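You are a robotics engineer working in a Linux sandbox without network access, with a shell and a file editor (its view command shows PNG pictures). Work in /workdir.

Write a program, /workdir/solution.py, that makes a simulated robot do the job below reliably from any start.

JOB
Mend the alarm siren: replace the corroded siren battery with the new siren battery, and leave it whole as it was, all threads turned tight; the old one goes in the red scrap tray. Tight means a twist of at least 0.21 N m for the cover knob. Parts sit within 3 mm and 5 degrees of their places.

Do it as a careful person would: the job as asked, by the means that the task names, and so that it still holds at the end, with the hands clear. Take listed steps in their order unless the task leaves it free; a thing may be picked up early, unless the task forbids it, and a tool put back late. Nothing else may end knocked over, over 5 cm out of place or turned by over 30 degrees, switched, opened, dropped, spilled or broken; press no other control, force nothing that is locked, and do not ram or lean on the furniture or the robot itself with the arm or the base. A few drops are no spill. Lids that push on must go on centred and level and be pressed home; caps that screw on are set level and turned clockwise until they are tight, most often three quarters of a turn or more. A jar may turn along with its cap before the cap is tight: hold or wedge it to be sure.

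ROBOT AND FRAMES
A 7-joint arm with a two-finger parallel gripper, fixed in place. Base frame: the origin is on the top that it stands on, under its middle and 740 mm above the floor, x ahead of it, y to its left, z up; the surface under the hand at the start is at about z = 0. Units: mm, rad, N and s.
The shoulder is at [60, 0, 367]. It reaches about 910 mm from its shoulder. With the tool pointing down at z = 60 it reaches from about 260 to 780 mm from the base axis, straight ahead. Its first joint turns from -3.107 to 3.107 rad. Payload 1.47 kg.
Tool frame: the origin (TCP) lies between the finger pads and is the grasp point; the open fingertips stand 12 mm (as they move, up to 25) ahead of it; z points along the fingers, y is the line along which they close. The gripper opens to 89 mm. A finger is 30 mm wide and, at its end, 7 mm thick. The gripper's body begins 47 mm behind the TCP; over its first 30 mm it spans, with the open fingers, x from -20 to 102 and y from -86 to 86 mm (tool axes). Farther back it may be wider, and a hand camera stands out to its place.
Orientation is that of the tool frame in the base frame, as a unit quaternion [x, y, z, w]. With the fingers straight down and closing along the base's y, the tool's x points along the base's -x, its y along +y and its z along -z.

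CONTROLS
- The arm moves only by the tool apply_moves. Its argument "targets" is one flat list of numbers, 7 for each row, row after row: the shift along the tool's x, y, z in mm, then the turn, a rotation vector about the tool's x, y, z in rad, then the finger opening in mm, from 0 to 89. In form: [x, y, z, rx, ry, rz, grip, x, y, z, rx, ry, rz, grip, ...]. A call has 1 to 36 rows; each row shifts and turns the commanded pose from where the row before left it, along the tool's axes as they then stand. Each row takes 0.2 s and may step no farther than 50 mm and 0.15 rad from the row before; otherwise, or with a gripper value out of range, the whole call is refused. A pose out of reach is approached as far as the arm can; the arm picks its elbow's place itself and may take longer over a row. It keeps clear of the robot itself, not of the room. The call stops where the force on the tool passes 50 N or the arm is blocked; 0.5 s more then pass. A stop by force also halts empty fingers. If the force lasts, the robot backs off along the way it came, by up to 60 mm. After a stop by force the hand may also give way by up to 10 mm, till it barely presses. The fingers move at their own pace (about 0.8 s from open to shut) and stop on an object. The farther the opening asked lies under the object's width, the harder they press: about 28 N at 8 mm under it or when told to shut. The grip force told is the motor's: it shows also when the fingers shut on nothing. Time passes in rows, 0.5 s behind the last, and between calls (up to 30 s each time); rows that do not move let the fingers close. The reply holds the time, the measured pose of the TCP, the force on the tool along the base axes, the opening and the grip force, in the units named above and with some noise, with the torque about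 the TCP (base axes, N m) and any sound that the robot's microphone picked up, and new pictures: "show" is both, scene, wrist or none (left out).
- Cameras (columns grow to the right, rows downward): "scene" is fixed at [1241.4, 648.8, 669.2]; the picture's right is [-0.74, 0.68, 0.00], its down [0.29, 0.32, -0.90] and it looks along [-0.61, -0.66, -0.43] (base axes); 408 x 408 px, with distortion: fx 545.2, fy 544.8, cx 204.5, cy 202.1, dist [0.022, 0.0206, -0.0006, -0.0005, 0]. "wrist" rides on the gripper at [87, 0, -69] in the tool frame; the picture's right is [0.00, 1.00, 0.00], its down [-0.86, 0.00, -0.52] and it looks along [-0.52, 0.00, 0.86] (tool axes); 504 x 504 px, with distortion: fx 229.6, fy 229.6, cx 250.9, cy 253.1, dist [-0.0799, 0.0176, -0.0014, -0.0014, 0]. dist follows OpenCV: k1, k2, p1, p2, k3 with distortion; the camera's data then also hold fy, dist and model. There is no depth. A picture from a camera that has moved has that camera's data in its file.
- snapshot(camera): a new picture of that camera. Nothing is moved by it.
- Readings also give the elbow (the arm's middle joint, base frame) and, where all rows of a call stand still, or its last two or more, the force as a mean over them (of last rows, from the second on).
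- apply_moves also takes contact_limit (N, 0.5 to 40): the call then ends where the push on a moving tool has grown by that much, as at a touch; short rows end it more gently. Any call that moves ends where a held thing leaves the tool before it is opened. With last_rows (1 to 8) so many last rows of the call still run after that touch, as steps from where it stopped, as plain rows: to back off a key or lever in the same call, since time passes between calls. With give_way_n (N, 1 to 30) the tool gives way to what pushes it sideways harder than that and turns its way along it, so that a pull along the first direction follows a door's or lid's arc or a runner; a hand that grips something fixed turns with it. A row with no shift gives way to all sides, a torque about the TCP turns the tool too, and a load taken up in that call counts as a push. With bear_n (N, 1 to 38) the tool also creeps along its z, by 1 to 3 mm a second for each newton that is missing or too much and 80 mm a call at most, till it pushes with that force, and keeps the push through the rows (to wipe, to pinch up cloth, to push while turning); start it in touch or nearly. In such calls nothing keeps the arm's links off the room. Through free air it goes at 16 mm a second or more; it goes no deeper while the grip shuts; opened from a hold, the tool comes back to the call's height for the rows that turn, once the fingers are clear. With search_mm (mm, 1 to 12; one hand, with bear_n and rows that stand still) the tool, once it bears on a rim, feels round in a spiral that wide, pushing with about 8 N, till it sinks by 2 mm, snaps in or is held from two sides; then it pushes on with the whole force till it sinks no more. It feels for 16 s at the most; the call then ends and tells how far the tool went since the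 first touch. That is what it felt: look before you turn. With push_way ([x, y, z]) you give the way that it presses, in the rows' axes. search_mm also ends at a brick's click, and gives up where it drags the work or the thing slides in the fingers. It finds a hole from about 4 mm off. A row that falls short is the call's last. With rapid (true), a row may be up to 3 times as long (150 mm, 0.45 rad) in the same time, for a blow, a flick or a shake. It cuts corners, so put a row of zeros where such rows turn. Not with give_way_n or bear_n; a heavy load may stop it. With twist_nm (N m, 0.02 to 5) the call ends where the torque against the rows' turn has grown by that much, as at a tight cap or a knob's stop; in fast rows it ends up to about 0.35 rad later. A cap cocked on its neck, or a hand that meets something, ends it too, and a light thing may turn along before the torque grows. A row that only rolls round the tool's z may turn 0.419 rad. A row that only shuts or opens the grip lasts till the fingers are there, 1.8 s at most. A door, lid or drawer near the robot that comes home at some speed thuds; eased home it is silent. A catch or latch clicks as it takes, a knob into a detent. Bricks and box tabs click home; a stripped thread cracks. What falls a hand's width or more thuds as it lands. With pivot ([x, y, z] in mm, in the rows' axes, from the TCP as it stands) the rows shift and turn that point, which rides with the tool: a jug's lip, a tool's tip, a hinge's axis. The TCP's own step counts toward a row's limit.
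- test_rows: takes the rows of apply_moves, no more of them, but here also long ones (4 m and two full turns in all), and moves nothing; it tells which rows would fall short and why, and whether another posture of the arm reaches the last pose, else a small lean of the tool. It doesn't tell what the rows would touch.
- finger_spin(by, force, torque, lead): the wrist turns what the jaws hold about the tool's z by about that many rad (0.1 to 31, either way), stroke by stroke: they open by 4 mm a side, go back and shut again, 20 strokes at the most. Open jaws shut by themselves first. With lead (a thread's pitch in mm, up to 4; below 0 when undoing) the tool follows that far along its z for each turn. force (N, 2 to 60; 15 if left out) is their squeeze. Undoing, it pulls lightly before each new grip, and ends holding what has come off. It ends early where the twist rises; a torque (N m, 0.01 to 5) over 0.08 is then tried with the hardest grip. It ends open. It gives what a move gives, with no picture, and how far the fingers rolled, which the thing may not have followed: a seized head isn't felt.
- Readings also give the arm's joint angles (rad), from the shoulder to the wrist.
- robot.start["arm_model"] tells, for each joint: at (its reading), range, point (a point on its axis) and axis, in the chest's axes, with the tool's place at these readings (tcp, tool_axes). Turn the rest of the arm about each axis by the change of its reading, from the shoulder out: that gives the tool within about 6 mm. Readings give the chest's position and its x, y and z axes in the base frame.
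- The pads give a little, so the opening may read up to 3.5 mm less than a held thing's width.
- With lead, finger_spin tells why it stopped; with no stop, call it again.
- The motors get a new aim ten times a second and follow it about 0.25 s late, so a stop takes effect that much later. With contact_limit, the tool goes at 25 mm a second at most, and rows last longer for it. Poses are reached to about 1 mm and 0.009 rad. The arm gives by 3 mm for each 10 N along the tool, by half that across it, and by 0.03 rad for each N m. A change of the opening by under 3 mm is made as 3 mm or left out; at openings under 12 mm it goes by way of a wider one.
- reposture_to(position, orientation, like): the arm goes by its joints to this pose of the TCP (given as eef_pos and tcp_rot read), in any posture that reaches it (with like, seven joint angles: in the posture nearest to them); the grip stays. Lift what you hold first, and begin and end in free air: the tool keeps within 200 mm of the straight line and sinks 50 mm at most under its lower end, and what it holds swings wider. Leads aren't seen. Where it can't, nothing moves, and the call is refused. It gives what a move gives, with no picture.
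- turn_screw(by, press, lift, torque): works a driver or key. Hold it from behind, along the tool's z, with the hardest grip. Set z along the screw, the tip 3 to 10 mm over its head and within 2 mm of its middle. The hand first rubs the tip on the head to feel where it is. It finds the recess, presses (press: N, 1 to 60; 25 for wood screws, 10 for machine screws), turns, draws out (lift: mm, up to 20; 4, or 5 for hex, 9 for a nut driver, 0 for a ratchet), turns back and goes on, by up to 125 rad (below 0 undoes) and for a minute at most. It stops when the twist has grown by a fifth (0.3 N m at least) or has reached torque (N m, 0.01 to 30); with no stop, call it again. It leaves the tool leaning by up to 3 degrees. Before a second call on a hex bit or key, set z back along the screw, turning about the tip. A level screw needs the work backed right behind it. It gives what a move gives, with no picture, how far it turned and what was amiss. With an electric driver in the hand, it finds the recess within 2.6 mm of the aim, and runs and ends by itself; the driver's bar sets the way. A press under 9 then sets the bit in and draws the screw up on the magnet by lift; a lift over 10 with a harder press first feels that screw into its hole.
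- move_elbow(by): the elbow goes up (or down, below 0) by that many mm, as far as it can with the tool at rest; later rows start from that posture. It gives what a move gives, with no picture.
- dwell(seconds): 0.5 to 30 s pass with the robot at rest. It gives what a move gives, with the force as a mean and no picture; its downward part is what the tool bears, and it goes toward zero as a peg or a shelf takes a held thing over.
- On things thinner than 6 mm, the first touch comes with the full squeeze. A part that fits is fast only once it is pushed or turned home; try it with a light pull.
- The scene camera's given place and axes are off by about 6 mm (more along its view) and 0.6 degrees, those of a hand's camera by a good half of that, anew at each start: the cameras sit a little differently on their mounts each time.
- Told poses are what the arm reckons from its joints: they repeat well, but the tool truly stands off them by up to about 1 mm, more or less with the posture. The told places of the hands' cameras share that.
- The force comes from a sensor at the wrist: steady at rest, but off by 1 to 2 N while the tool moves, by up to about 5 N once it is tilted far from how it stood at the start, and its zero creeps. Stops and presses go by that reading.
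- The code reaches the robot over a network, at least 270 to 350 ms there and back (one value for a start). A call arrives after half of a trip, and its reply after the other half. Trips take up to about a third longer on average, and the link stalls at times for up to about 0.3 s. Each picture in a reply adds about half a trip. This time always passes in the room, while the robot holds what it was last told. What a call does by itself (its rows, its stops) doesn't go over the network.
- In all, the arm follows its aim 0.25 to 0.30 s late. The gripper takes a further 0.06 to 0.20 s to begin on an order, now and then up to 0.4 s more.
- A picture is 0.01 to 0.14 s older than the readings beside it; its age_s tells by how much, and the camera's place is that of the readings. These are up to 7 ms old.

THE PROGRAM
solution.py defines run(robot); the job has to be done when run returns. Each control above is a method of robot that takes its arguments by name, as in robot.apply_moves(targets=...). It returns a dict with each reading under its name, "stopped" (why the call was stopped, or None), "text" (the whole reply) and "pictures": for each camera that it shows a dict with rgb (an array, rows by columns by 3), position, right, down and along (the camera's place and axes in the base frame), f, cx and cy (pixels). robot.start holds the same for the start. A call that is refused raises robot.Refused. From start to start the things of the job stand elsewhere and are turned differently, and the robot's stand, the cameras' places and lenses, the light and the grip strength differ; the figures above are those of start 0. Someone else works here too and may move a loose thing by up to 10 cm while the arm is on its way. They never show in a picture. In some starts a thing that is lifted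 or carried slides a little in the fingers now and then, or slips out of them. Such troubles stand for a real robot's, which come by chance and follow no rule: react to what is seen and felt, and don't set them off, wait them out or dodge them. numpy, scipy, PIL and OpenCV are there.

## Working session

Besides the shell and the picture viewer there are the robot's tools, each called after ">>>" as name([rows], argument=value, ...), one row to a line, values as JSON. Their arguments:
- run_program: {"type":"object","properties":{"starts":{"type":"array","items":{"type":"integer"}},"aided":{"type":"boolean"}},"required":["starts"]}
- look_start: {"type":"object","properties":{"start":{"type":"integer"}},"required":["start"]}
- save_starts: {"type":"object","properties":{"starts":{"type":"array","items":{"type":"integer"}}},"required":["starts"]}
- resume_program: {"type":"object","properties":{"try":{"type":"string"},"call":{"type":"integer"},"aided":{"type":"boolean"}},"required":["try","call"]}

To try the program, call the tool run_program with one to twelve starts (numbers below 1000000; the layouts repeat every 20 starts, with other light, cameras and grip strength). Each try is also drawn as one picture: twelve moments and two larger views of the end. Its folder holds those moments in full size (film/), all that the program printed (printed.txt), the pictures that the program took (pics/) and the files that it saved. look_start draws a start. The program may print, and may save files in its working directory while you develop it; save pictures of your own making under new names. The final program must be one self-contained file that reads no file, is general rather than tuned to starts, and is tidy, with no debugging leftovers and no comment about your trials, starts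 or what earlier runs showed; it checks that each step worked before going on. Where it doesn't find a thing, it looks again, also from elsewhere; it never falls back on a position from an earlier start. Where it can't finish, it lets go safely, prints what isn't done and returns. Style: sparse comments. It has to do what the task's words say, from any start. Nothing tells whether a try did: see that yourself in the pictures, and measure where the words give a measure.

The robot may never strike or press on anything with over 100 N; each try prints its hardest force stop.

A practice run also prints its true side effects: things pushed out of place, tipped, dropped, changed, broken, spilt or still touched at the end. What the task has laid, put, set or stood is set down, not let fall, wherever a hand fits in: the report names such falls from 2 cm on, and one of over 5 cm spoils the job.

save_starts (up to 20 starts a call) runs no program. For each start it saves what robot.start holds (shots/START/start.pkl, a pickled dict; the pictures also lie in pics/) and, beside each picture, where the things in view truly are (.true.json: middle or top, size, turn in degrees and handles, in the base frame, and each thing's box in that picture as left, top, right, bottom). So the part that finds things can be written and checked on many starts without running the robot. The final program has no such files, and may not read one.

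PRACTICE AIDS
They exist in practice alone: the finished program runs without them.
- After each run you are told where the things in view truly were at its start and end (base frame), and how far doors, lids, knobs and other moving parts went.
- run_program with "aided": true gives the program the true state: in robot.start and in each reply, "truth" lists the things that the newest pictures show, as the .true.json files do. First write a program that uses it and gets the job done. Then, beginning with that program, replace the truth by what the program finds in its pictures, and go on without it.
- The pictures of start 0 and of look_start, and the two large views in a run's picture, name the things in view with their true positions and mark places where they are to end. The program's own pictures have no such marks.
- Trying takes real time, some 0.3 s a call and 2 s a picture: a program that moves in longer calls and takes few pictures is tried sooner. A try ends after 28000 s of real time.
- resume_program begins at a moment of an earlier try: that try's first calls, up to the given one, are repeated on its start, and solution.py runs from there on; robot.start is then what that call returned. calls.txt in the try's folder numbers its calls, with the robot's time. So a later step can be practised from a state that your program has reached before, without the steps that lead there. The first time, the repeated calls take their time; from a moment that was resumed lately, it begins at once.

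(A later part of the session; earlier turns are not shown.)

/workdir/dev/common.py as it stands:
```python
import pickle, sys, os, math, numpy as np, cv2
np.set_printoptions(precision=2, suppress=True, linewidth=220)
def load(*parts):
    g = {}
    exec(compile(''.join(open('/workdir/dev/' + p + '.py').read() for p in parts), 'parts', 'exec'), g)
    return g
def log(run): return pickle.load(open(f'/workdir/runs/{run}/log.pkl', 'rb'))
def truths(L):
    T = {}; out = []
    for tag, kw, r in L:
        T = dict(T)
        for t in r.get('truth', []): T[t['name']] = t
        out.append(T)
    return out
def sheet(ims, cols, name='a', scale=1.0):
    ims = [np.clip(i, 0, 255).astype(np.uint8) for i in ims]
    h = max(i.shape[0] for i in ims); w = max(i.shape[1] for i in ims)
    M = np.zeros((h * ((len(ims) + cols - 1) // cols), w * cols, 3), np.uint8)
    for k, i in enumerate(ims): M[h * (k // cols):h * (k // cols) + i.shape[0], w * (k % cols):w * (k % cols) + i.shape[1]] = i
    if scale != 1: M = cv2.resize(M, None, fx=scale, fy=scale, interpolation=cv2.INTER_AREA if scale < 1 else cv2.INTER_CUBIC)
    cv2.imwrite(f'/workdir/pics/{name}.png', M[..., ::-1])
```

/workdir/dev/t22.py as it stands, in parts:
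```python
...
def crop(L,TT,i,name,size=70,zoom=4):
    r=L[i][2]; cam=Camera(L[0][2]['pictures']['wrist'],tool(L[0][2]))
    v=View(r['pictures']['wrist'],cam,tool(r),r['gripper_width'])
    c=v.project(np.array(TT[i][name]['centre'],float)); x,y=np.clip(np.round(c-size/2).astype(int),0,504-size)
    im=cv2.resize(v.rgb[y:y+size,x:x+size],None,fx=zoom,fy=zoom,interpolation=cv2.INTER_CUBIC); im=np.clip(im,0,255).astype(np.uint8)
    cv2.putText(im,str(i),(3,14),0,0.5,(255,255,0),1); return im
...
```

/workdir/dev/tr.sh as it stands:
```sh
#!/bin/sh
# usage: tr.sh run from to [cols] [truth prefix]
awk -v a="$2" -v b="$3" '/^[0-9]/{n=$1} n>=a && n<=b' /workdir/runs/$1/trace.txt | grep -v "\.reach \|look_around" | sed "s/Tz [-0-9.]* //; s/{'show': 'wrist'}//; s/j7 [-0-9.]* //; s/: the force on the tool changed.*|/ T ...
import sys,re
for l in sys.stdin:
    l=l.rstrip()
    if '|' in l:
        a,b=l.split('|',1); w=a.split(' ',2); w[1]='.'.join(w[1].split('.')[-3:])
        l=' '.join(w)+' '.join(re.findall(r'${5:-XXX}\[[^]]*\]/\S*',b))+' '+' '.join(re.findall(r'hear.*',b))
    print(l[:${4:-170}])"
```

>>> run_program(starts=[403,409,415,410,402,408], aided=true)

```text
start 403: the program ran to its end; ended at 1233 s after 458 calls; force stops 0; side effects: none; picture: runs/034_start403/film.png
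truly, at the start (base frame, mm): new siren battery middle [186.0, 508.0, 22.0], turned 137.0 degrees; siren cover middle [310.0, 350.0, 59.0], turned -90.0 degrees; cover knob middle [310.0, 288.0, 85.0], turned -90.0 degrees; scrap top [257.0, 648.0, 4.0], turned 60.0 degrees; red scrap tray middle [257.0, 648.0, 15.0], turned 60.0 degrees
truly, at the end (base frame, mm): new siren battery middle [568.0, -187.0, 15.0], turned -159.0 degrees; siren cover middle [36.0, 412.0, 43.0], turned -90.0 degrees; cover knob middle [184.0, 349.0, 9.0], turned -37.0 degrees; corroded siren battery middle [260.0, 671.0, 19.0], turned 22.0 degrees; scrap top [264.0, 669.0, 4.0], turned 71.0 degrees
SLIP ('knob', False) 0.628136078209587 (-0.042522941349390886, -0.04676805805430039, 0) [235. 324. 177.] call 35
   FOUND cover knob posture 1 (26.8 582.8 0.0 y36.1 t0.0) ([26.0, 583.0, 15.0], -54.0, 90)
Trying again: the cover knob has tipped over.
   FOUND cover knob posture 1 (56.6 552.8 0.0 y67.9 t0.0) ([56.0, 553.0, 15.0], -22.0, 90)
   FOUND cover knob posture 0 (92.0 638.6 0.0 y5.7 t0.0) ([92.0, 639.0, 9.0], -90.0, 0)
SLIP ('cor', False) 0.6338449986872321 (-0.05133261426585754, -0.06274936459809675, 0) [278. 553. 138.] call 187
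   FOUND corroded battery posture 2 (250.2 516.9 0.0 y71.4 t0.0) ([252.0, 517.0, 15.0], -150.0, 90)
Trying again: the corroded battery has tipped over.
   FOUND scrap tray posture 0 (264.2 668.8 0.0 y70.5 t0.0)
SLIP ('new', False) 0.6785725100526125 (-0.062165478258439766, -0.07957779809181476, 0) [269. 439. 138.] call 249
   FOUND new battery posture 2 (290.0 529.1 0.0 y-14.4 t0.0) ([290.0, 532.0, 15.0], -60.0, 90)
Trying again: the new battery has tipped over.
   FOUND new battery posture 2 (489.4 -102.2 0.0 y-36.8 t0.0) ([491.0, -100.0, 15.0], -78.0, 90)
   FOUND new battery posture 2 (513.0 -119.4 0.0 y-36.0 t0.0) ([514.0, -117.0, 15.0], -72.0, 90)
Trying again: the new battery slipped out of the fingers.
   FOUND new battery posture 0 (575.3 -198.7 0.0 y50.2 t0.0) ([577.0, -197.0, 22.0], -40.0, 0)
   FOUND new battery posture 4 (543.0 -203.9 0.0 y102.6 t0.0) ([545.0, -203.0, 15.0], -31.0, 90)
Trying again: the new battery has tipped over.
   FOUND new battery posture 4 (535.9 -201.0 0.0 y-0.0 t0.0) ([536.0, -203.0, 15.0], -138.0, 90)
   FOUND new battery posture 2 (626.7 -207.4 0.0 y165.5 t0.0) ([626.0, -209.0, 15.0], -156.0, 90)
Trying again: the new battery has tipped over.
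   FOUND new battery posture 4 (568.1 -182.7 0.0 y159.8 t0.0) ([569.0, -181.0, 15.0], 21.0, 90)
Trying again: the new battery has tipped over.
   FOUND new battery posture 2 (568.1 -185.1 0.0 y159.7 t0.0) ([568.0, -187.0, 15.0], -159.0, 90)
Stopped: the new battery has tipped over. Not done: fit the new battery, fit the cover, screw the knob on tight, check the result.

start 409: the program ran to its end; ended at 1161 s after 377 calls; force stops 0; side effects: none; picture: runs/034_start409/film.png
truly, at the start (base frame, mm): new siren battery middle [544.0, -295.0, 22.0], turned -112.0 degrees; siren cover middle [350.0, -310.0, 59.0], turned 180.0 degrees; cover knob middle [288.0, -310.0, 85.0], turned 180.0 degrees; scrap top [690.0, -310.0, 4.0], turned 180.0 degrees; leaflet middle [331.0, -596.0, 133.0], turned 175.0 degrees
truly, at the end (base frame, mm): siren cover middle [350.0, -310.0, 59.0], turned -180.0 degrees; cover knob middle [288.0, -310.0, 85.0], turned -141.0 degrees; corroded siren battery middle [690.0, -311.0, 26.0], turned -116.0 degrees; scrap top [690.0, -310.0, 4.0], turned 180.0 degrees; red scrap tray middle [690.0, -310.0, 15.0], turned 180.0 degrees; leaflet middle [395.0, -549.0, 133.0], turned 163.0 degrees
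SLIP ('knob', False) 0.3864013978425461 (-0.020861505021738884, -0.01863268509674025, 0) [ 228. -319.  165.] call 35
   FOUND cover knob posture 1 (120.3 -368.3 0.0 y165.3 t0.0) ([120.0, -368.0, 15.0], 74.0, 90)
Trying again: the cover knob has tipped over.
   FOUND cover knob posture 1 (41.3 -440.4 0.0 y-91.9 t0.0) ([42.0, -440.0, 15.0], 177.0, 90)
   FOUND cover knob posture 0 (36.1 -534.1 0.0 y30.0 t0.0) ([36.0, -534.0, 9.0], -160.0, 0)
SLIP ('new', False) 0.818226013512475 (-0.06257335733165759, -0.025071271304305857, 0) [ 431. -308.  139.] call 184
   FOUND new battery posture 4 (529.5 -263.3 0.0 y-19.3 t0.0) ([528.0, -265.0, 15.0], -158.0, 90)
Trying again: the new battery has tipped over.
   FOUND new battery posture 4 (40.7 -441.8 0.0 y-115.7 t0.0) ([39.0, -441.0, 15.0], 106.0, 90)
   FOUND new battery posture 0 (1.3 -525.5 0.0 y153.0 t0.0) ([0.0, -524.0, 22.0], 63.0, 0)
feel_in [ 404.6 -308.7   59.9]
SLIP ('cover', True) 0.6396483965552533 (0.07703734007011741, -0.05914993524732145, 0) [ 366. -228.  223.] call 293
   FOUND siren cover posture 0 (387.9 -226.7 23.0 y-175.7 t22.2) ([386.0, -210.0, 62.0], -176.0, 22)
Trying again: the siren cover slipped out of the fingers.
knob height 0.22641536116817917
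The siren is mended, and the corroded battery is in the scrap tray.

start 415: the program ran to its end; ended at 1015 s after 318 calls; force stops 0; side effects: none; picture: runs/034_start415/film.png
truly, at the start (base frame, mm): new siren battery middle [541.0, -76.0, 22.0], turned 137.0 degrees; siren cover middle [300.0, -210.0, 59.0], turned 180.0 degrees; cover knob middle [238.0, -210.0, 85.0], turned 180.0 degrees; scrap top [640.0, -210.0, 4.0], turned 180.0 degrees; leaflet middle [399.0, -433.0, 133.0], turned -174.0 degrees; red scrap tray middle [640.0, -210.0, 15.0], turned 180.0 degrees
truly, at the end (base frame, mm): siren cover middle [300.0, -210.0, 59.0], turned 180.0 degrees; cover knob middle [238.0, -210.0, 85.0], turned -46.0 degrees; corroded siren battery middle [643.0, -213.0, 26.0], turned -155.0 degrees; scrap top [640.0, -210.0, 4.0], turned 180.0 degrees; red scrap tray middle [640.0, -210.0, 15.0], turned 180.0 degrees; leaflet middle [399.0, -433.0, 133.0], turned -174.0 degrees
SLIP ('knob', False) 0.2959163233235804 (-0.050633447874825474, -0.0480662091135466, 0) [ 290. -153.  179.] call 39
   FOUND cover knob posture 0 (289.9 -155.8 76.1 y-3.7 t0.0) ([290.0, -156.0, 85.0], -30.0, 0)
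Trying again: the cover knob slipped out of the fingers.
SLIP ('new', False) 0.953303472604043 (0.04541059161033463, 0.04113501230624228, 0) [ 369. -199.  139.] call 131
   FOUND new battery posture 4 (469.5 -221.9 0.0 y26.4 t0.0) ([470.0, -224.0, 15.0], -119.0, 90)
Trying again: the new battery has tipped over.
   FOUND new battery posture 4 (505.6 -54.8 0.0 y-7.1 t0.0) ([505.0, -57.0, 15.0], -146.0, 90)
   FOUND new battery posture 0 (598.7 -65.9 0.0 y-97.4 t0.0) ([599.0, -68.0, 22.0], 172.0, 0)
feel_in [ 354.9 -209.1   58.9]
SLIP ('cover', True) 0.7040906507669471 (0.004466820502671817, 4.447778605688735e-05, 0) [ 209. -249.  224.] call 238
   FOUND siren cover posture 0 (196.3 -216.1 22.6 y178.6 t13.7) ([186.0, -216.0, 64.0], 178.0, 14)
Trying again: the siren cover slipped out of the fingers.
knob height 0.21303014424097455
The siren is mended, and the corroded battery is in the scrap tray.

start 410: the program ran to its end; ended at 1093 s after 357 calls; force stops 0; side effects: none; picture: runs/034_start410/film.png
truly, at the start (base frame, mm): new siren battery middle [490.0, 320.0, 22.0], turned -177.0 degrees; siren cover middle [537.0, 99.0, 59.0], turned -135.0 degrees; cover knob middle [494.0, 55.0, 85.0], turned -135.0 degrees; scrap top [684.0, 321.0, 4.0], turned 51.0 degrees; leaflet middle [732.0, -47.0, 133.0], turned -130.0 degrees
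truly, at the end (base frame, mm): siren cover middle [537.0, 99.0, 59.0], turned -135.0 degrees; cover knob middle [494.0, 55.0, 85.0], turned 59.0 degrees; corroded siren battery middle [685.0, 319.0, 26.0], turned -108.0 degrees; scrap top [684.0, 321.0, 4.0], turned 51.0 degrees; red scrap tray middle [684.0, 321.0, 15.0], turned 51.0 degrees; leaflet middle [732.0, -47.0, 133.0], turned -130.0 degrees
untwist [0.136, -0.054, 0.058, 1.986, 0.003, 1.213, -0.007]
SLIP ('new', False) 0.8267874405424558 (-0.038636008785256824, -0.04755948036880259, 0) [560. 171. 139.] call 110
   FOUND new battery posture 0 (519.0 222.4 8.3 y-69.8 t15.0) ([516.0, 226.0, 30.0], -158.0, 15)
Trying again: the new battery slipped out of the fingers.
SLIP ('cover', True) 0.7696197662889597 (0.03100662137092057, -0.06395679320959557, 0) [490. 130. 224.] call 160
   FOUND siren cover posture 0 (363.0 195.6 0.0 y-148.9 t0.0) ([363.0, 196.0, 43.0], -149.0, 0)
Trying again: the siren cover slipped out of the fingers.
SLIP ('knob', True) 0.21313937046939313 (-0.0795861418772636, -0.045230099827667375, 0) [419. -36. 188.] call 209
   FOUND cover knob posture 1 (215.9 112.8 0.0 y-137.2 t0.0) ([216.0, 114.0, 15.0], -47.0, 90)
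Trying again: the cover knob has tipped over.
   FOUND cover knob posture 1 (265.3 144.6 0.0 y-82.9 t0.0) ([265.0, 145.0, 15.0], 5.0, 90)
Trying again: the cover knob slipped out of the fingers.
   FOUND cover knob posture 1 (423.3 248.7 0.0 y33.3 t0.0) ([423.0, 249.0, 15.0], 124.0, 90)
   FOUND cover knob posture 0 (500.3 299.8 0.0 y-39.9 t0.0) ([500.0, 301.0, 9.0], 102.0, 0)
   FOUND cover knob posture 0 (500.2 299.7 0.0 y-22.0 t0.0) ([500.0, 301.0, 9.0], 102.0, 0)
knob height -0.14220626263234237
The siren is mended, and the corroded battery is in the scrap tray.

start 402: the program ran to its end; ended at 1102 s after 334 calls; force stops 0; side effects: none; picture: runs/034_start402/film.png
truly, at the start (base frame, mm): new siren battery middle [555.0, -166.0, 22.0], turned -170.0 degrees; siren cover middle [250.0, -310.0, 59.0], turned 180.0 degrees; cover knob middle [188.0, -310.0, 85.0], turned 180.0 degrees; scrap top [481.0, -325.0, 4.0], turned 67.0 degrees; red scrap tray middle [481.0, -325.0, 15.0], turned 67.0 degrees
truly, at the end (base frame, mm): siren cover middle [249.0, -310.0, 59.0], turned 180.0 degrees; cover knob middle [188.0, -310.0, 85.0], turned 173.0 degrees; corroded siren battery middle [484.0, -331.0, 26.0], turned -175.0 degrees; scrap top [495.0, -333.0, 4.0], turned 66.0 degrees; red scrap tray middle [495.0, -333.0, 15.0], turned 66.0 degrees; leaflet middle [361.0, -628.0, 133.0], turned 179.0 degrees
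   FOUND new battery posture 0 (553.5 -164.7 0.0 y-79.5 t0.0) ([555.0, -166.0, 22.0], -170.0, 0)
SLIP ('new', False) 0.6576432486589948 (-0.008446265263636302, -0.07341055427233378, 0) [ 387. -262.  151.] call 121
   FOUND new battery posture 4 (415.5 -231.1 0.0 y-53.7 t0.0) ([415.0, -232.0, 15.0], 168.0, 90)
Trying again: the new battery has tipped over.
   FOUND new battery posture 4 (504.4 -54.9 0.0 y16.3 t0.0) ([505.0, -56.0, 15.0], -122.0, 90)
   FOUND new battery posture 0 (595.6 -29.8 0.0 y-74.4 t0.0) ([597.0, -31.0, 22.0], -165.0, 0)
feel_in [ 303.6 -309.9   58.4]
SLIP ('cover', True) 0.7196499507217722 (-0.057487185022007115, 0.021182412163946188, 0) [ 174. -316.  225.] call 217
   FOUND siren cover posture 0 (154.6 -340.4 26.3 y172.1 t13.8) ([147.0, -347.0, 68.0], 172.0, 14)
Trying again: the siren cover slipped out of the fingers.
SLIP ('knob', True) 0.8765481933637335 (-0.00046808077064662557, 0.006411606029921704, 0) [ 213. -286.  190.] call 261
   FOUND cover knob posture 0 (212.6 -286.9 76.1 y52.4 t0.0) ([213.0, -287.0, 85.0], -80.0, 0)
Trying again: the cover knob slipped out of the fingers.
feel_in [ 192.8 -313.1  108. ]
knob height -0.36652130482616485
   FOUND scrap tray posture 0 (493.6 -333.6 -2.4 y-114.1 t0.0)
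The siren is mended, and the corroded battery is in the scrap tray.

start 408: the program ran to its end; ended at 727 s after 222 calls; force stops 0; side effects: none; picture: runs/034_start408/film.png
truly, at the start (base frame, mm): new siren battery middle [624.0, -281.0, 22.0], turned 18.0 degrees; siren cover middle [450.0, -310.0, 59.0], turned 180.0 degrees; cover knob middle [388.0, -310.0, 85.0], turned 180.0 degrees; scrap top [790.0, -310.0, 4.0], turned 180.0 degrees
truly, at the end (base frame, mm): new siren battery middle [499.0, -319.0, 47.0], turned -57.0 degrees; siren cover middle [444.0, -81.0, 43.0], turned 180.0 degrees; cover knob middle [236.0, -312.0, 9.0], turned -104.0 degrees; corroded siren battery middle [771.0, -303.0, 19.0], turned -26.0 degrees; scrap top [790.0, -310.0, 4.0], turned 180.0 degrees; leaflet middle [554.0, -585.0, 133.0], turned 178.0 degrees; red scrap tray middle [790.0, -310.0, 15.0], turned 180.0 degrees
untwist [-0.559, -0.058, -0.112, 1.99, -0.007, 1.21, 0.003]
SLIP ('cor', False) 0.17323160613829014 (0.06938432814321187, 0.01008040335696389, 0) [ 553. -308.  144.] call 90
   FOUND corroded battery posture 2 (598.3 -315.8 6.8 y24.1 t11.4) ([600.0, -315.0, 22.0], 180.0, 102)
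Trying again: the corroded battery has tipped over.
SLIP ('new', False) 0.9179279411676968 (0.028077710782642, -0.07171615829374106, 0) [ 522. -315.  140.] call 140
   FOUND new battery posture 0 (497.7 -310.0 31.9 y49.1 t13.8) ([499.0, -319.0, 47.0], -57.0, 90)
Trying again: the new battery slipped out of the fingers.
Stopped: the new battery is nowhere to be seen. Not done: fit the new battery, fit the cover, screw the knob on tight, check the result.
```

```bash
cd /workdir/dev; cat > t30.py <<'E'
from common import *
for run in sys.argv[2:]:
    L=log(run); last={}
    for i,(t,k,r) in enumerate(L):
        for x in r.get('truth',[]):
            if any(n in x['name'] for n in sys.argv[1].split(',')) and 'centre' in x:
                c=np.array(x['centre']); p=last.get(x['name'])
                if p is not None and np.linalg.norm(c-p[0])>3: print(run,x['name'],p[0],'seen at',p[1],p[2][-25:],'->',c,'at',i,t[-25:])
                last[x['name']]=(c,i,t)
E
python3 t30.py leaflet,tray 034_start402 034_start403 034_start409 034_start408 034_start410 034_start415; ./tr.sh 034_start403 262 345 165 new | grep -v "follow\|mind_elbow" | cut -c1-165
```

```text
034_start402 red scrap tray [ 481. -325.   15.] seen at 118 fit._slip_hover -> [ 495. -333.   15.] at 119 fit._slip_hover.fingers
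034_start403 red scrap tray [257. 648.  15.] seen at 184 scrap._slip_hover -> [264. 669.  15.] at 185 scrap._slip_hover.fingers
034_start409 leaflet [ 331. -596.  133.] seen at 105 ook_around.view_past_load -> [ 341. -543.  133.] at 106 ok_around.travel.cross.go
034_start409 leaflet [ 341. -545.  133.] seen at 266 ver.hover.travel.cross.go -> [ 395. -549.  133.] at 267 ver.hover.travel.cross.go
 FOUND new battery posture 2 (290.0 529.1 0.0 y-14.4 t0.0) ([290.0, 532.0, 15.0], -60.0, 90)
267 travel.cross.go t749 [290.4, 529.3, 164.9] yaw75.5 [0.003, 0.002] F [-0.5, -0.2, 0.0] w 64.4  
268 tip_up.take.straddle t750 [290.3, 529.2, 164.7] yaw75.6 [0.003, 0.002] F [-0.2, -0.1, -0.1] w 64.4 new[290, 532, 15]/-60/90 
269 take.straddle.go t755 [289.5, 528.5, 71.5] yaw75.6 [0.003, 0.002] F [-0.3, -0.2, 0.1] w 64.4 {cl6}  
270 tip_up.take.straddle t756 [289.7, 528.6, 71.4] yaw75.6 [0.003, 0.002] F [-0.4, 0.1, 0.3] w 64.4 new[290, 532, 15]/-60/90 
272 tip_up.take.straddle t760 [290.7, 528.9, 29.2] yaw75.6 [-0.001, 0.002] F [0.2, -0.6, 0.3] w 64.4 {cl5}  
273 take.straddle.unmoved t761 [290.2, 529.0, 29.0] yaw75.6 [0.002, 0.001] F [-0.4, -0.3, 0.2] w 64.4 new[290, 532, 15]/-60/90 
274 tip_up.take.fingers t763 [289.7, 529.1, 28.7] yaw75.7 [0.002, 0.001] F [-0.1, -0.3, 1.1] w 44.1  
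275 travel.cross.go t768 [289.5, 528.7, 136.4] yaw75.6 [0.0, 0.003] F [-0.5, -0.1, -1.5] w 44.1 {cl12}  
276 travel.cross.go t775 [489.5, -103.4, 136.0] yaw53.7 [0.0, -0.004] F [-0.3, -0.5, -1.4] w 44.1  
277 hover.travel.go t778 [488.6, -103.1, 78.7] yaw53.4 [0.001, -0.002] F [-0.5, -0.1, -1.4] w 44.1 {cl6}  
278 _slip_hover.hover.check_hold t779 [488.5, -103.1, 78.9] yaw53.4 [-0.001, -0.003] F [-0.2, -0.4, -1.4] w 44.1 new[490, -101, 65]/-105/90 
 hold new battery [-0.9 0. 29.1] yaw90.0 [0.002 0. ] m0.94 (488.0 -103.9 49.8 y-36.6 t0.2)
279 tip_up.lower.go t781 [488.9, -103.1, 52.6] yaw53.4 [-0.001, -0.003] F [-0.5, -0.2, -1.3] w 44.1 {cl6}  
281 tip_up.lower.check_hold t783 [488.9, -103.1, 50.9] yaw53.4 [-0.003, 0.005] F [-0.3, 0.1, -1.2] w 44.1 new[491, -101, 37]/137/90 
 hold new battery [-0.9 0. 29.2] yaw90.1 [0.002 0. ] m0.97 (488.3 -103.7 21.7 y-36.7 t0.3)
282 tip_up.lower t787 [490.4, -103.0, 28.9] yaw53.4 [0.001, 0.003] F [-0.4, 0.2, 0.4] w 44.1 {cl4} stopped in row 14 TOUCH  
 lowered new battery gap-0.3 off1.9
283 tip_up.release.fingers t789 [489.3, -102.3, 28.9] yaw53.4 [0.001, 0.003] F [-0.3, -0.4, -0.2] w 65.2  
284 tip_up.release.go t790 [488.3, -102.4, 73.7] yaw53.4 [0.001, 0.003] F [-0.4, -0.3, -0.1] w 65.2  
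 FOUND new battery posture 2 (489.4 -102.2 0.0 y-36.8 t0.0) ([491.0, -100.0, 15.0], -78.0, 90)
293 travel.cross.go t820 [489.2, -103.1, 164.9] yaw-36.2 [-0.379, 0.281] F [0.4, -0.3, 0.3] w 78.8  
294 tip_up.take.straddle t821 [489.7, -102.3, 164.7] yaw-36.4 [-0.379, 0.282] F [0.1, 0.1, 0.3] w 78.8 new[491, -100, 15]/-78/90 
295 take.straddle.go t826 [506.3, -114.1, 65.0] yaw-36.4 [-0.379, 0.282] F [0.3, -0.1, 0.6] w 78.8 {cl6}  
296 tip_up.take.straddle t827 [506.2, -114.0, 65.3] yaw-36.4 [-0.379, 0.282] F [0.3, -0.3, 0.7] w 78.8 new[491, -100, 15]/-78/90 
298 tip_up.take.straddle t830 [489.2, -101.3, 27.7] yaw-36.5 [-0.377, 0.276] F [0.6, -0.2, 0.4] w 78.8 {cl5}  
299 take.straddle.unmoved t831 [489.4, -101.7, 28.0] yaw-36.5 [-0.377, 0.276] F [0.3, -0.1, 0.6] w 78.8 new[491, -100, 15]/-78/90 
300 tip_up.take.fingers t834 [489.4, -101.5, 28.0] yaw-36.5 [-0.377, 0.276] F [0.4, -0.4, 0.4] w 61.9  
301 travel.cross.go t836 [488.9, -102.2, 57.4] yaw-36.5 [-0.377, 0.276] F [0.6, -0.4, -1.3] w 61.9 {cl12}  
302 travel.cross.go t838 [511.3, -119.9, 63.8] yaw-36.6 [0.032, -0.025] F [-1.1, 0.1, 0.0] w 0.0 stopped in row 4: the held thing left the tool; the commanded pose i
303 cross.go.check_grip t839 [511.0, -119.8, 200.1] yaw-36.6 [0.032, -0.023] F [-0.5, -0.2, 0.1] w 0.0  
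 FOUND new battery posture 2 (513.0 -119.4 0.0 y-36.0 t0.0) ([514.0, -117.0, 15.0], -72.0, 90)
313 travel.cross.go t873 [513.3, -119.5, 164.6] yaw-36.2 [-0.381, 0.277] F [-0.2, -0.5, 0.2] w 78.8  
314 tip_up.take.straddle t874 [513.5, -119.7, 164.8] yaw-36.0 [-0.379, 0.278] F [0.5, -0.4, 0.3] w 78.8 new[514, -117, 15]/-72/90 
315 take.straddle.go t879 [529.8, -132.1, 64.8] yaw-36.0 [-0.379, 0.278] F [0.7, -0.6, 0.3] w 78.8 {cl6}  
316 tip_up.take.straddle t880 [529.7, -132.0, 64.9] yaw-36.0 [-0.379, 0.278] F [0.9, -0.4, 0.4] w 78.8 new[514, -117, 15]/-72/90 
318 tip_up.take.straddle t884 [513.0, -118.5, 28.3] yaw-35.5 [-0.382, 0.275] F [0.5, -0.5, 0.5] w 78.8 {cl5}  
319 take.straddle.unmoved t885 [513.0, -118.6, 28.5] yaw-35.5 [-0.382, 0.275] F [0.4, -0.5, 0.5] w 78.8 new[514, -117, 15]/-72/90 
320 tip_up.take.fingers t887 [513.1, -118.5, 28.6] yaw-35.6 [-0.382, 0.276] F [0.2, -0.8, 0.7] w 61.9  
321 travel.cross.go t889 [512.5, -118.5, 57.3] yaw-35.5 [-0.382, 0.275] F [0.5, -0.1, -1.6] w 61.9 {cl12}  
322 travel.cross.go t892 [566.9, -188.4, 76.5] yaw-39.8 [0.645, -0.54] F [-1.6, -0.5, -1.6] w 61.9  
324 _slip_hover.hover.check_hold t895 [566.8, -188.5, 76.0] yaw-39.7 [0.644, -0.541] F [-1.5, -0.7, -2.0] w 61.9 new[577, -197, 75]/-40/5 
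 hold new battery [13. 0. 24.9] yaw0.0 [-0.471 -0. ] m0.73 (588.3 -206.5 73.5 y-38.0 t85.4)
325 tip_up.lower.go t897 [567.0, -188.7, 48.1] yaw-39.9 [0.644, -0.541] F [-1.3, -1.0, -1.9] w 61.9 {cl6}  
327 tip_up.lower.check_hold t899 [567.1, -188.7, 46.0] yaw-39.7 [0.644, -0.541] F [-1.3, -1.0, -1.7] w 61.9 new[577, -197, 45]/-40/5 
 hold new battery [13.1 0. 24.9] yaw0.0 [-0.471 -0. ] m0.75 (588.6 -206.7 43.5 y-38.2 t85.4)
328 tip_up.lower t903 [567.4, -189.1, 24.0] yaw-39.8 [0.645, -0.54] F [-1.7, -0.6, 0.0] w 61.9 {cl4} stopped in row 14 TOUCH  
 lowered new battery gap-0.4 off0.7
329 tip_up.release.fingers t905 [567.4, -189.1, 23.9] yaw-39.8 [0.645, -0.54] F [-1.2, -0.8, -0.3] w 79.6  
330 tip_up.release.go t906 [537.5, -164.3, 48.4] yaw-39.9 [0.644, -0.541] F [-1.1, -1.2, 0.0] w 79.6  
 FOUND new battery posture 0 (575.3 -198.7 0.0 y50.2 t0.0) ([577.0, -197.0, 22.0], -40.0, 0)
341 travel.cross.go t940 [575.1, -199.0, 165.9] yaw50.1 [0.005, 0.003] F [0.2, -0.3, 0.0] w 51.7  
342 fit.take.straddle t941 [575.3, -198.7, 165.3] yaw50.2 [0.004, 0.002] F [-0.1, -0.2, 0.2] w 51.7 new[577, -197, 22]/-40/0 
343 take.straddle.go t945 [574.5, -198.9, 84.8] yaw50.2 [-0.002, -0.001] F [-0.3, -0.4, 0.0] w 51.7 {cl6}  
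344 fit.take.straddle t946 [574.6, -199.2, 85.0] yaw50.2 [-0.002, -0.001] F [-0.3, -0.3, 0.2] w 51.7 new[577, -197, 22]/-40/0 
```

```bash
cd /workdir/dev; ./tr.sh 034_start403 346 460 150 new | grep -v "mind_elbow" | sed 's/F \[[^]]*\] //; s/ t[0-9]* / /' | cut -c1-150 | head -90
```

```text
346 fit.take.straddle [574.9, -199.9, 44.0] yaw50.2 [-0.004, -0.002] w 51.7 {cl5}  
347 take.straddle.unmoved [574.9, -199.8, 43.7] yaw50.2 [-0.002, -0.001] w 51.7 new[577, -197, 22]/-40/0 
 follow new battery True m0.98 f0.82 (574.1 -199.9 0.0 y50.3 t0.0)
348 fit.take.fingers [575.0, -199.9, 43.7] yaw50.2 [-0.002, -0.001] w 30.0  
349 travel.cross.go [575.2, -199.8, 114.3] yaw50.2 [-0.002, -0.001] w 0.0 {cl12} stopped in row 4: the held thing left the to
350 cross.go.check_grip [574.6, -200.0, 199.2] yaw50.2 [-0.002, -0.001] w 0.0  
 FOUND new battery posture 4 (543.0 -203.9 0.0 y102.6 t0.0) ([545.0, -203.0, 15.0], -31.0, 90)
359 travel.cross.go [543.3, -203.6, 165.0] yaw12.7 [0.001, -0.006] w 64.8  
360 tip_up.take.straddle [543.3, -203.5, 164.7] yaw12.6 [-0.001, -0.006] w 64.8 new[545, -203, 15]/-31/90 
 follow new battery True m0.98 f0.92 (542.4 -203.8 0.0 y103.0 t0.0)
361 take.straddle.go [542.9, -204.0, 71.4] yaw12.9 [-0.002, -0.0] w 64.8 {cl6}  
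362 tip_up.take.straddle [542.9, -203.9, 71.6] yaw12.9 [-0.002, -0.0] w 64.8 new[545, -203, 15]/-31/90 
 follow new battery True m0.94 f0.84 (542.5 -203.9 0.0 y102.6 t0.0)
364 tip_up.take.straddle [542.9, -203.6, 29.5] yaw12.4 [-0.002, -0.0] w 64.8 {cl5}  
365 take.straddle.unmoved [542.5, -203.5, 29.3] yaw12.4 [-0.002, -0.0] w 64.8 new[545, -203, 15]/-31/90 
 follow new battery True m0.92 f0.78 (542.2 -204.0 0.0 y102.7 t0.0)
366 tip_up.take.fingers [542.5, -203.5, 29.3] yaw12.4 [-0.002, 0.002] w 44.1  
367 travel.cross.go [541.8, -203.4, 49.0] yaw12.4 [-0.004, 0.002] w 44.1 {cl12}  
368 travel.cross.go [535.8, -200.1, 79.0] yaw-89.7 [-0.001, 0.004] w 44.1  
369 _slip_hover.hover.check_hold [536.1, -199.9, 79.0] yaw-89.5 [-0.003, 0.003] w 44.1 new[537, -202, 65]/-29/90 
 hold new battery [-0.4 0. 29.5] yaw-89.9 [-0.002 -0. ] m1.00 (536.0 -199.4 49.5 y0.4 t0.2)
370 tip_up.lower.go [536.7, -200.7, 53.1] yaw-89.9 [0.006, 0.006] w 44.1 {cl6}  
373 tip_up.lower.check_hold [535.8, -200.6, 51.7] yaw-89.9 [0.006, 0.006] w 44.1 new[536, -203, 37]/-122/90 
 hold new battery [-0.5 0. 29.5] yaw-89.9 [-0.002 -0. ] m1.00 (536.0 -200.0 22.2 y-0.0 t0.4)
374 tip_up.lower [535.5, -200.5, 29.8] yaw-90.0 [0.001, 0.004] w 44.1 {cl4} stopped in row 14 TOUCH  
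 lowered new battery gap0.2 off0.5
375 tip_up.release.fingers [535.6, -200.5, 29.7] yaw-89.9 [0.003, 0.003] w 65.2  
376 tip_up.release.go [535.1, -199.6, 74.3] yaw-90.0 [0.003, 0.003] w 65.2  
 FOUND new battery posture 4 (535.9 -201.0 0.0 y-0.0 t0.0) ([536.0, -203.0, 15.0], -138.0, 90)
385 travel.cross.go [536.3, -200.9, 164.7] yaw0.0 [-0.47, 0.002] w 78.8  
386 tip_up.take.straddle [536.3, -200.9, 164.6] yaw0.0 [-0.47, 0.002] w 78.8 new[536, -203, 15]/-138/90 
 follow new battery True m0.90 f0.86 (536.5 -201.1 0.0 y-0.1 t0.0)
387 take.straddle.go [556.3, -201.1, 64.8] yaw0.0 [-0.471, 0.002] w 78.8 {cl6}  
388 tip_up.take.straddle [556.3, -201.5, 65.2] yaw0.0 [-0.47, 0.002] w 78.8 new[536, -203, 15]/-138/90 
 follow new battery True m0.84 f0.65 (535.5 -201.1 0.0 y-0.1 t0.0)
390 tip_up.take.straddle [534.9, -201.9, 27.8] yaw0.0 [-0.47, 0.002] w 78.8 {cl5}  
391 take.straddle.unmoved [535.0, -201.8, 27.9] yaw0.0 [-0.47, 0.002] w 78.8 new[536, -203, 15]/-138/90 
 follow new battery True m0.88 f0.35 (535.5 -201.1 0.0 y-0.1 t0.0)
392 tip_up.take.fingers [535.1, -200.8, 28.0] yaw-0.1 [-0.47, 0.0] w 61.9  
393 travel.cross.go [535.4, -201.1, 55.4] yaw-0.1 [-0.47, 0.0] w 61.9 {cl12}  
394 travel.cross.go [602.5, -200.0, 69.5] yaw0.0 [0.651, 0.0] w 0.0 stopped in row 9: the held thing left the tool; the comm
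395 cross.go.check_grip [602.2, -198.9, 200.0] yaw0.0 [0.651, 0.0] w 0.0  
 FOUND new battery posture 2 (626.7 -207.4 0.0 y165.5 t0.0) ([626.0, -209.0, 15.0], -156.0, 90)
405 travel.cross.go [627.0, -208.1, 165.7] yaw-104.4 [0.0, 0.0] w 64.8  
406 tip_up.take.straddle [626.7, -207.9, 165.5] yaw-104.5 [0.0, 0.0] w 64.8 new[626, -209, 15]/-156/90 
 follow new battery True m1.00 f1.00 (626.5 -207.8 0.0 y165.4 t0.0)
407 take.straddle.go [625.5, -207.7, 71.2] yaw-104.5 [0.0, 0.0] w 64.8 {cl6}  
408 tip_up.take.straddle [625.5, -207.8, 71.6] yaw-104.5 [0.0, 0.0] w 64.8 new[626, -209, 15]/-156/90 
 follow new battery True m1.00 f0.92 (626.9 -207.0 0.0 y165.3 t0.0)
410 tip_up.take.straddle [626.5, -207.4, 29.2] yaw-105.0 [0.0, 0.0] w 64.8 {cl5}  
411 take.straddle.unmoved [626.6, -207.4, 29.5] yaw-105.0 [0.0, 0.0] w 64.8 new[626, -209, 15]/-156/90 
 follow new battery True m0.95 f0.83 (627.3 -206.8 0.0 y165.4 t0.0)
412 tip_up.take.fingers [626.6, -207.4, 29.5] yaw-105.0 [0.0, 0.0] w 44.1  
413 travel.cross.go [626.6, -207.1, 49.5] yaw-105.0 [0.0, 0.0] w 44.1 {cl12}  
414 travel.cross.go [568.8, -183.6, 81.1] yaw69.9 [-0.002, 0.003] w 44.1  
415 _slip_hover.hover.check_hold [568.8, -183.6, 80.7] yaw69.9 [-0.002, 0.003] w 44.1 new[570, -181, 60]/55/90 
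 hold new battery [-0.8 0. 35.3] yaw90.0 [-0. 0.] m0.95 (568.4 -184.2 45.4 y-20.1 t0.2)
416 tip_up.lower.go [567.9, -183.4, 60.4] yaw69.9 [-0.004, 0.002] w 44.1 {cl6}  
418 tip_up.lower.check_hold [568.4, -183.2, 57.9] yaw69.9 [-0.002, 0.003] w 44.1 new[570, -181, 38]/54/90 
 hold new battery [-0.8 0. 35.4] yaw89.9 [-0. 0.] m0.95 (568.0 -183.9 22.5 y-20.0 t0.2)
419 tip_up.lower [569.4, -182.7, 35.6] yaw70.0 [-0.001, 0.004] w 44.1 {cl4} stopped in row 14 TOUCH  
 lowered new battery gap0.0 off1.3
420 tip_up.release.fingers [568.4, -182.8, 35.5] yaw70.0 [0.002, 0.004] w 65.2  
421 tip_up.release.go [568.5, -183.4, 80.8] yaw70.5 [-0.002, -0.004] w 65.2  
 FOUND new battery posture 4 (568.1 -182.7 0.0 y159.8 t0.0) ([569.0, -181.0, 15.0], 21.0, 90)
431 travel.cross.go [567.0, -183.3, 164.1] yaw70.0 [-0.005, 0.004] w 64.8  
432 tip_up.take.straddle [567.5, -183.5, 163.5] yaw69.9 [-0.005, 0.004] w 64.8 new[569, -181, 15]/21/90 
 follow new battery True m0.98 f1.00 (568.1 -182.7 0.0 y160.1 t0.0)
433 take.straddle.go [568.2, -182.8, 70.3] yaw70.0 [0.004, -0.002] w 64.8 {cl6}  
434 tip_up.take.straddle [568.2, -182.8, 70.5] yaw70.0 [0.004, -0.002] w 64.8 new[569, -181, 15]/21/90 
 follow new battery True m0.94 f0.92 (568.0 -183.2 0.0 y159.7 t0.0)
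437 tip_up.take.straddle [567.9, -182.9, 28.5] yaw70.0 [0.004, -0.002] w 64.8 {cl5}  
438 take.straddle.unmoved [567.8, -182.8, 28.8] yaw70.0 [0.004, -0.002] w 64.8 new[569, -181, 15]/21/90 
 follow new battery True m0.97 f0.83 (567.9 -183.5 0.0 y159.9 t0.0)
439 tip_up.take.fingers [567.7, -182.8, 28.6] yaw70.0 [-0.003, -0.002] w 44.1  
440 travel.cross.go [567.5, -182.1, 48.3] yaw70.0 [-0.003, -0.002] w 44.1 {cl12}  
441 travel.cross.go [567.4, -185.3, 78.3] yaw-110.2 [-0.003, 0.008] w 44.1  
442 _slip_hover.hover.check_hold [567.8, -185.0, 78.5] yaw-110.1 [-0.003, 0.008] w 44.1 new[567, -187, 65]/-50/90 
 hold new battery [-0.5 0. 28.8] yaw-90.0 [-0.003 -0. ] m0.94 (567.9 -184.3 49.7 y-20.1 t0.4)
443 tip_up.lower.go [567.7, -185.0, 52.7] yaw-110.1 [-0.003, 0.008] w 44.1 {cl6}  
445 tip_up.lower.check_hold [567.9, -184.7, 51.1] yaw-110.1 [0.0, 0.0] w 44.1 new[567, -187, 37]/30/90 
 hold new battery [-0.6 0. 28.8] yaw-89.9 [-0.003 -0. ] m0.94 (568.1 -184.2 22.3 y-20.2 t0.2)
446 tip_up.lower [568.5, -184.6, 28.9] yaw-110.1 [0.003, -0.0] w 44.1 {cl4} stopped in row 14 TOUCH  
 lowered new battery gap-0.1 off0.8
447 tip_up.release.fingers [567.8, -184.8, 28.7] yaw-110.1 [0.003, -0.0] w 65.2  
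448 tip_up.release.go [567.8, -185.0, 74.5] yaw-110.1 [0.003, -0.0] w 65.2  
 FOUND new battery posture 2 (568.1 -185.1 0.0 y159.7 t0.0) ([568.0, -187.0, 15.0], -159.0, 90)
458 let_go [568.6, -183.7, 250.6] yaw115.3 [-0.001, -0.002] w 88.7  
```

```bash
cd /workdir/dev; cat > t31.py <<'E'
from t22 import *
run,name=sys.argv[1:3]; L=log(run); TT=truths(L); size=int(sys.argv[3])
idx=[i for i,(t,k,r) in enumerate(L) if 'wrist' in r.get('pictures',{}) and int(sys.argv[4])<=i<=int(sys.argv[5])]
sheet([crop(L,TT,i,name,size,200/size) for i in idx],8)
E
python3 t31.py 034_start403 "new siren battery" 130 346 460
```

```text
(no output)
```

View /workdir/pics/a.png

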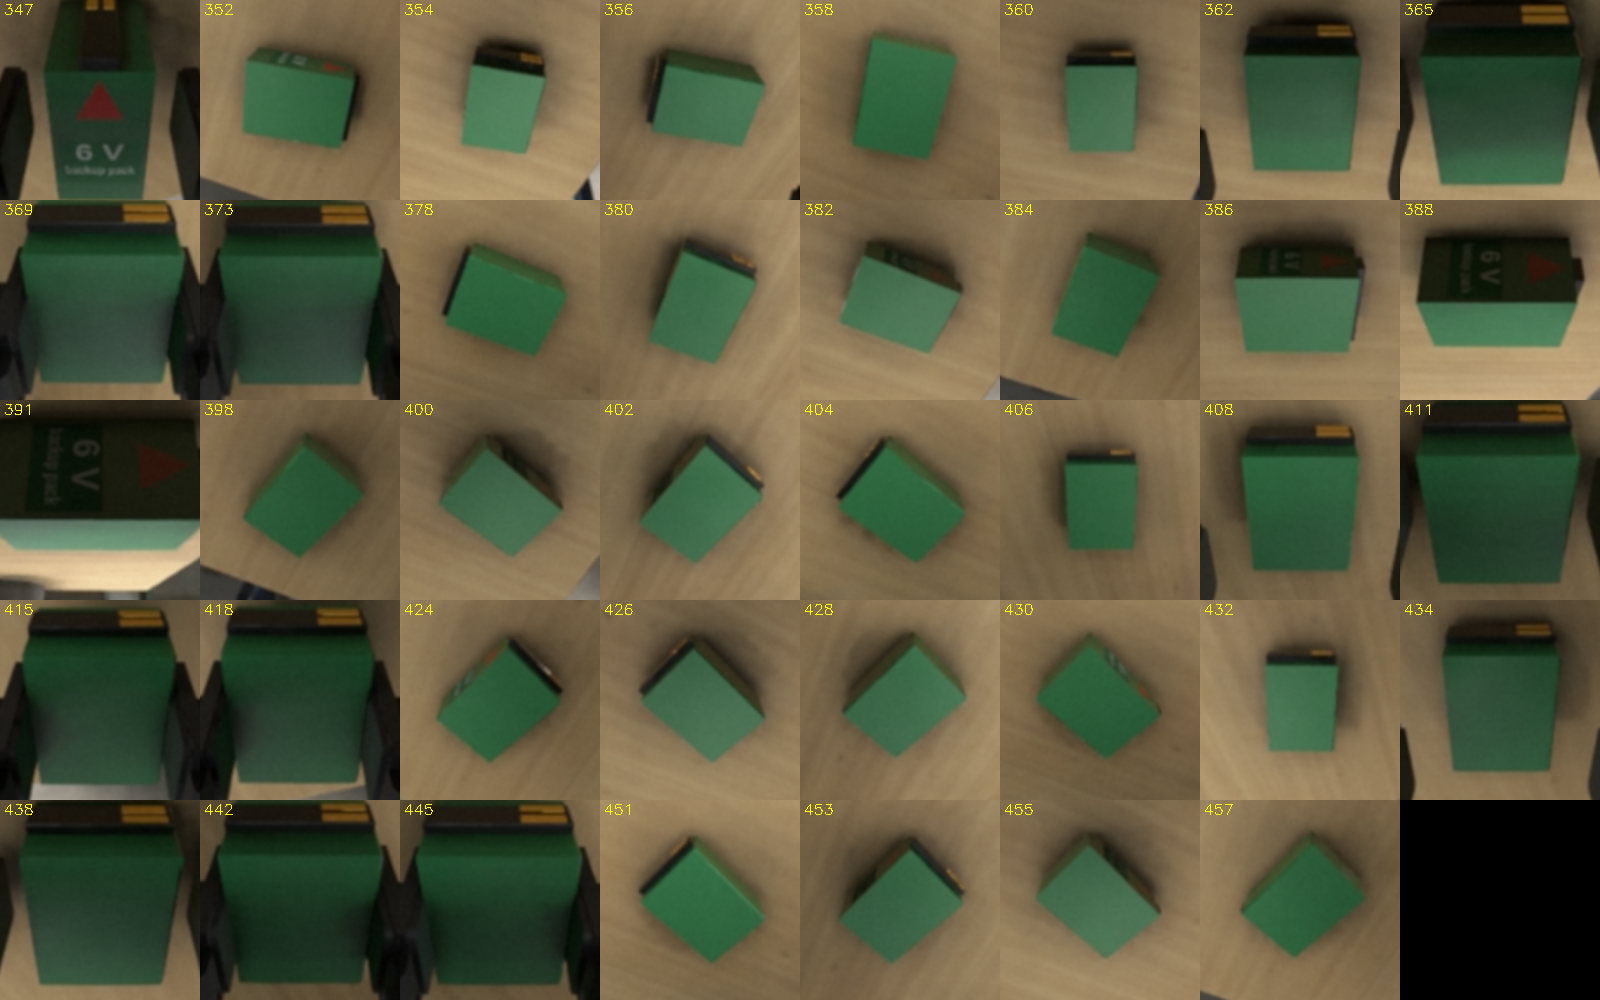

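```bash
cd /workdir/dev; ./tr.sh 034_start408 136 175 150 new | grep -v "mind_elbow" | sed 's/F \[[^]]*\] //; s/ t[0-9]* / /' | cut -c1-150 | head -30; python3 t31.py 034_start408 "new siren battery" 140 140 200
```

```text
136 fit._slip_hover [521.7, -314.8, 109.5] yaw74.5 [0.002, 0.014] w 30.0  
137 fit._slip_hover [521.6, -315.8, 109.4] yaw74.7 [-0.042, -0.05] w 30.0  
138 fit._slip_hover.fingers [521.5, -315.7, 109.4] yaw74.7 [-0.042, -0.05] w 55.1  
139 fit._slip_hover [521.5, -315.0, 139.5] yaw74.2 [0.003, 0.02] w 0.0  
140 fit._slip_hover.check_grip [520.5, -313.9, 199.7] yaw74.2 [0.003, 0.02] w 0.0  
 FOUND new battery posture 0 (497.7 -310.0 31.9 y49.1 t13.8) ([499.0, -319.0, 47.0], -57.0, 90)
149 travel.cross.go [504.9, -317.7, 165.1] yaw49.1 [-0.159, 0.18] w 50.8  
150 fit.take.straddle [504.9, -317.7, 165.2] yaw48.9 [-0.161, 0.18] w 50.8 new[499, -319, 47]/-57/90 
 follow new battery False m0.38 f0.41 (497.7 -310.0 31.9 y49.1 t13.8)
```

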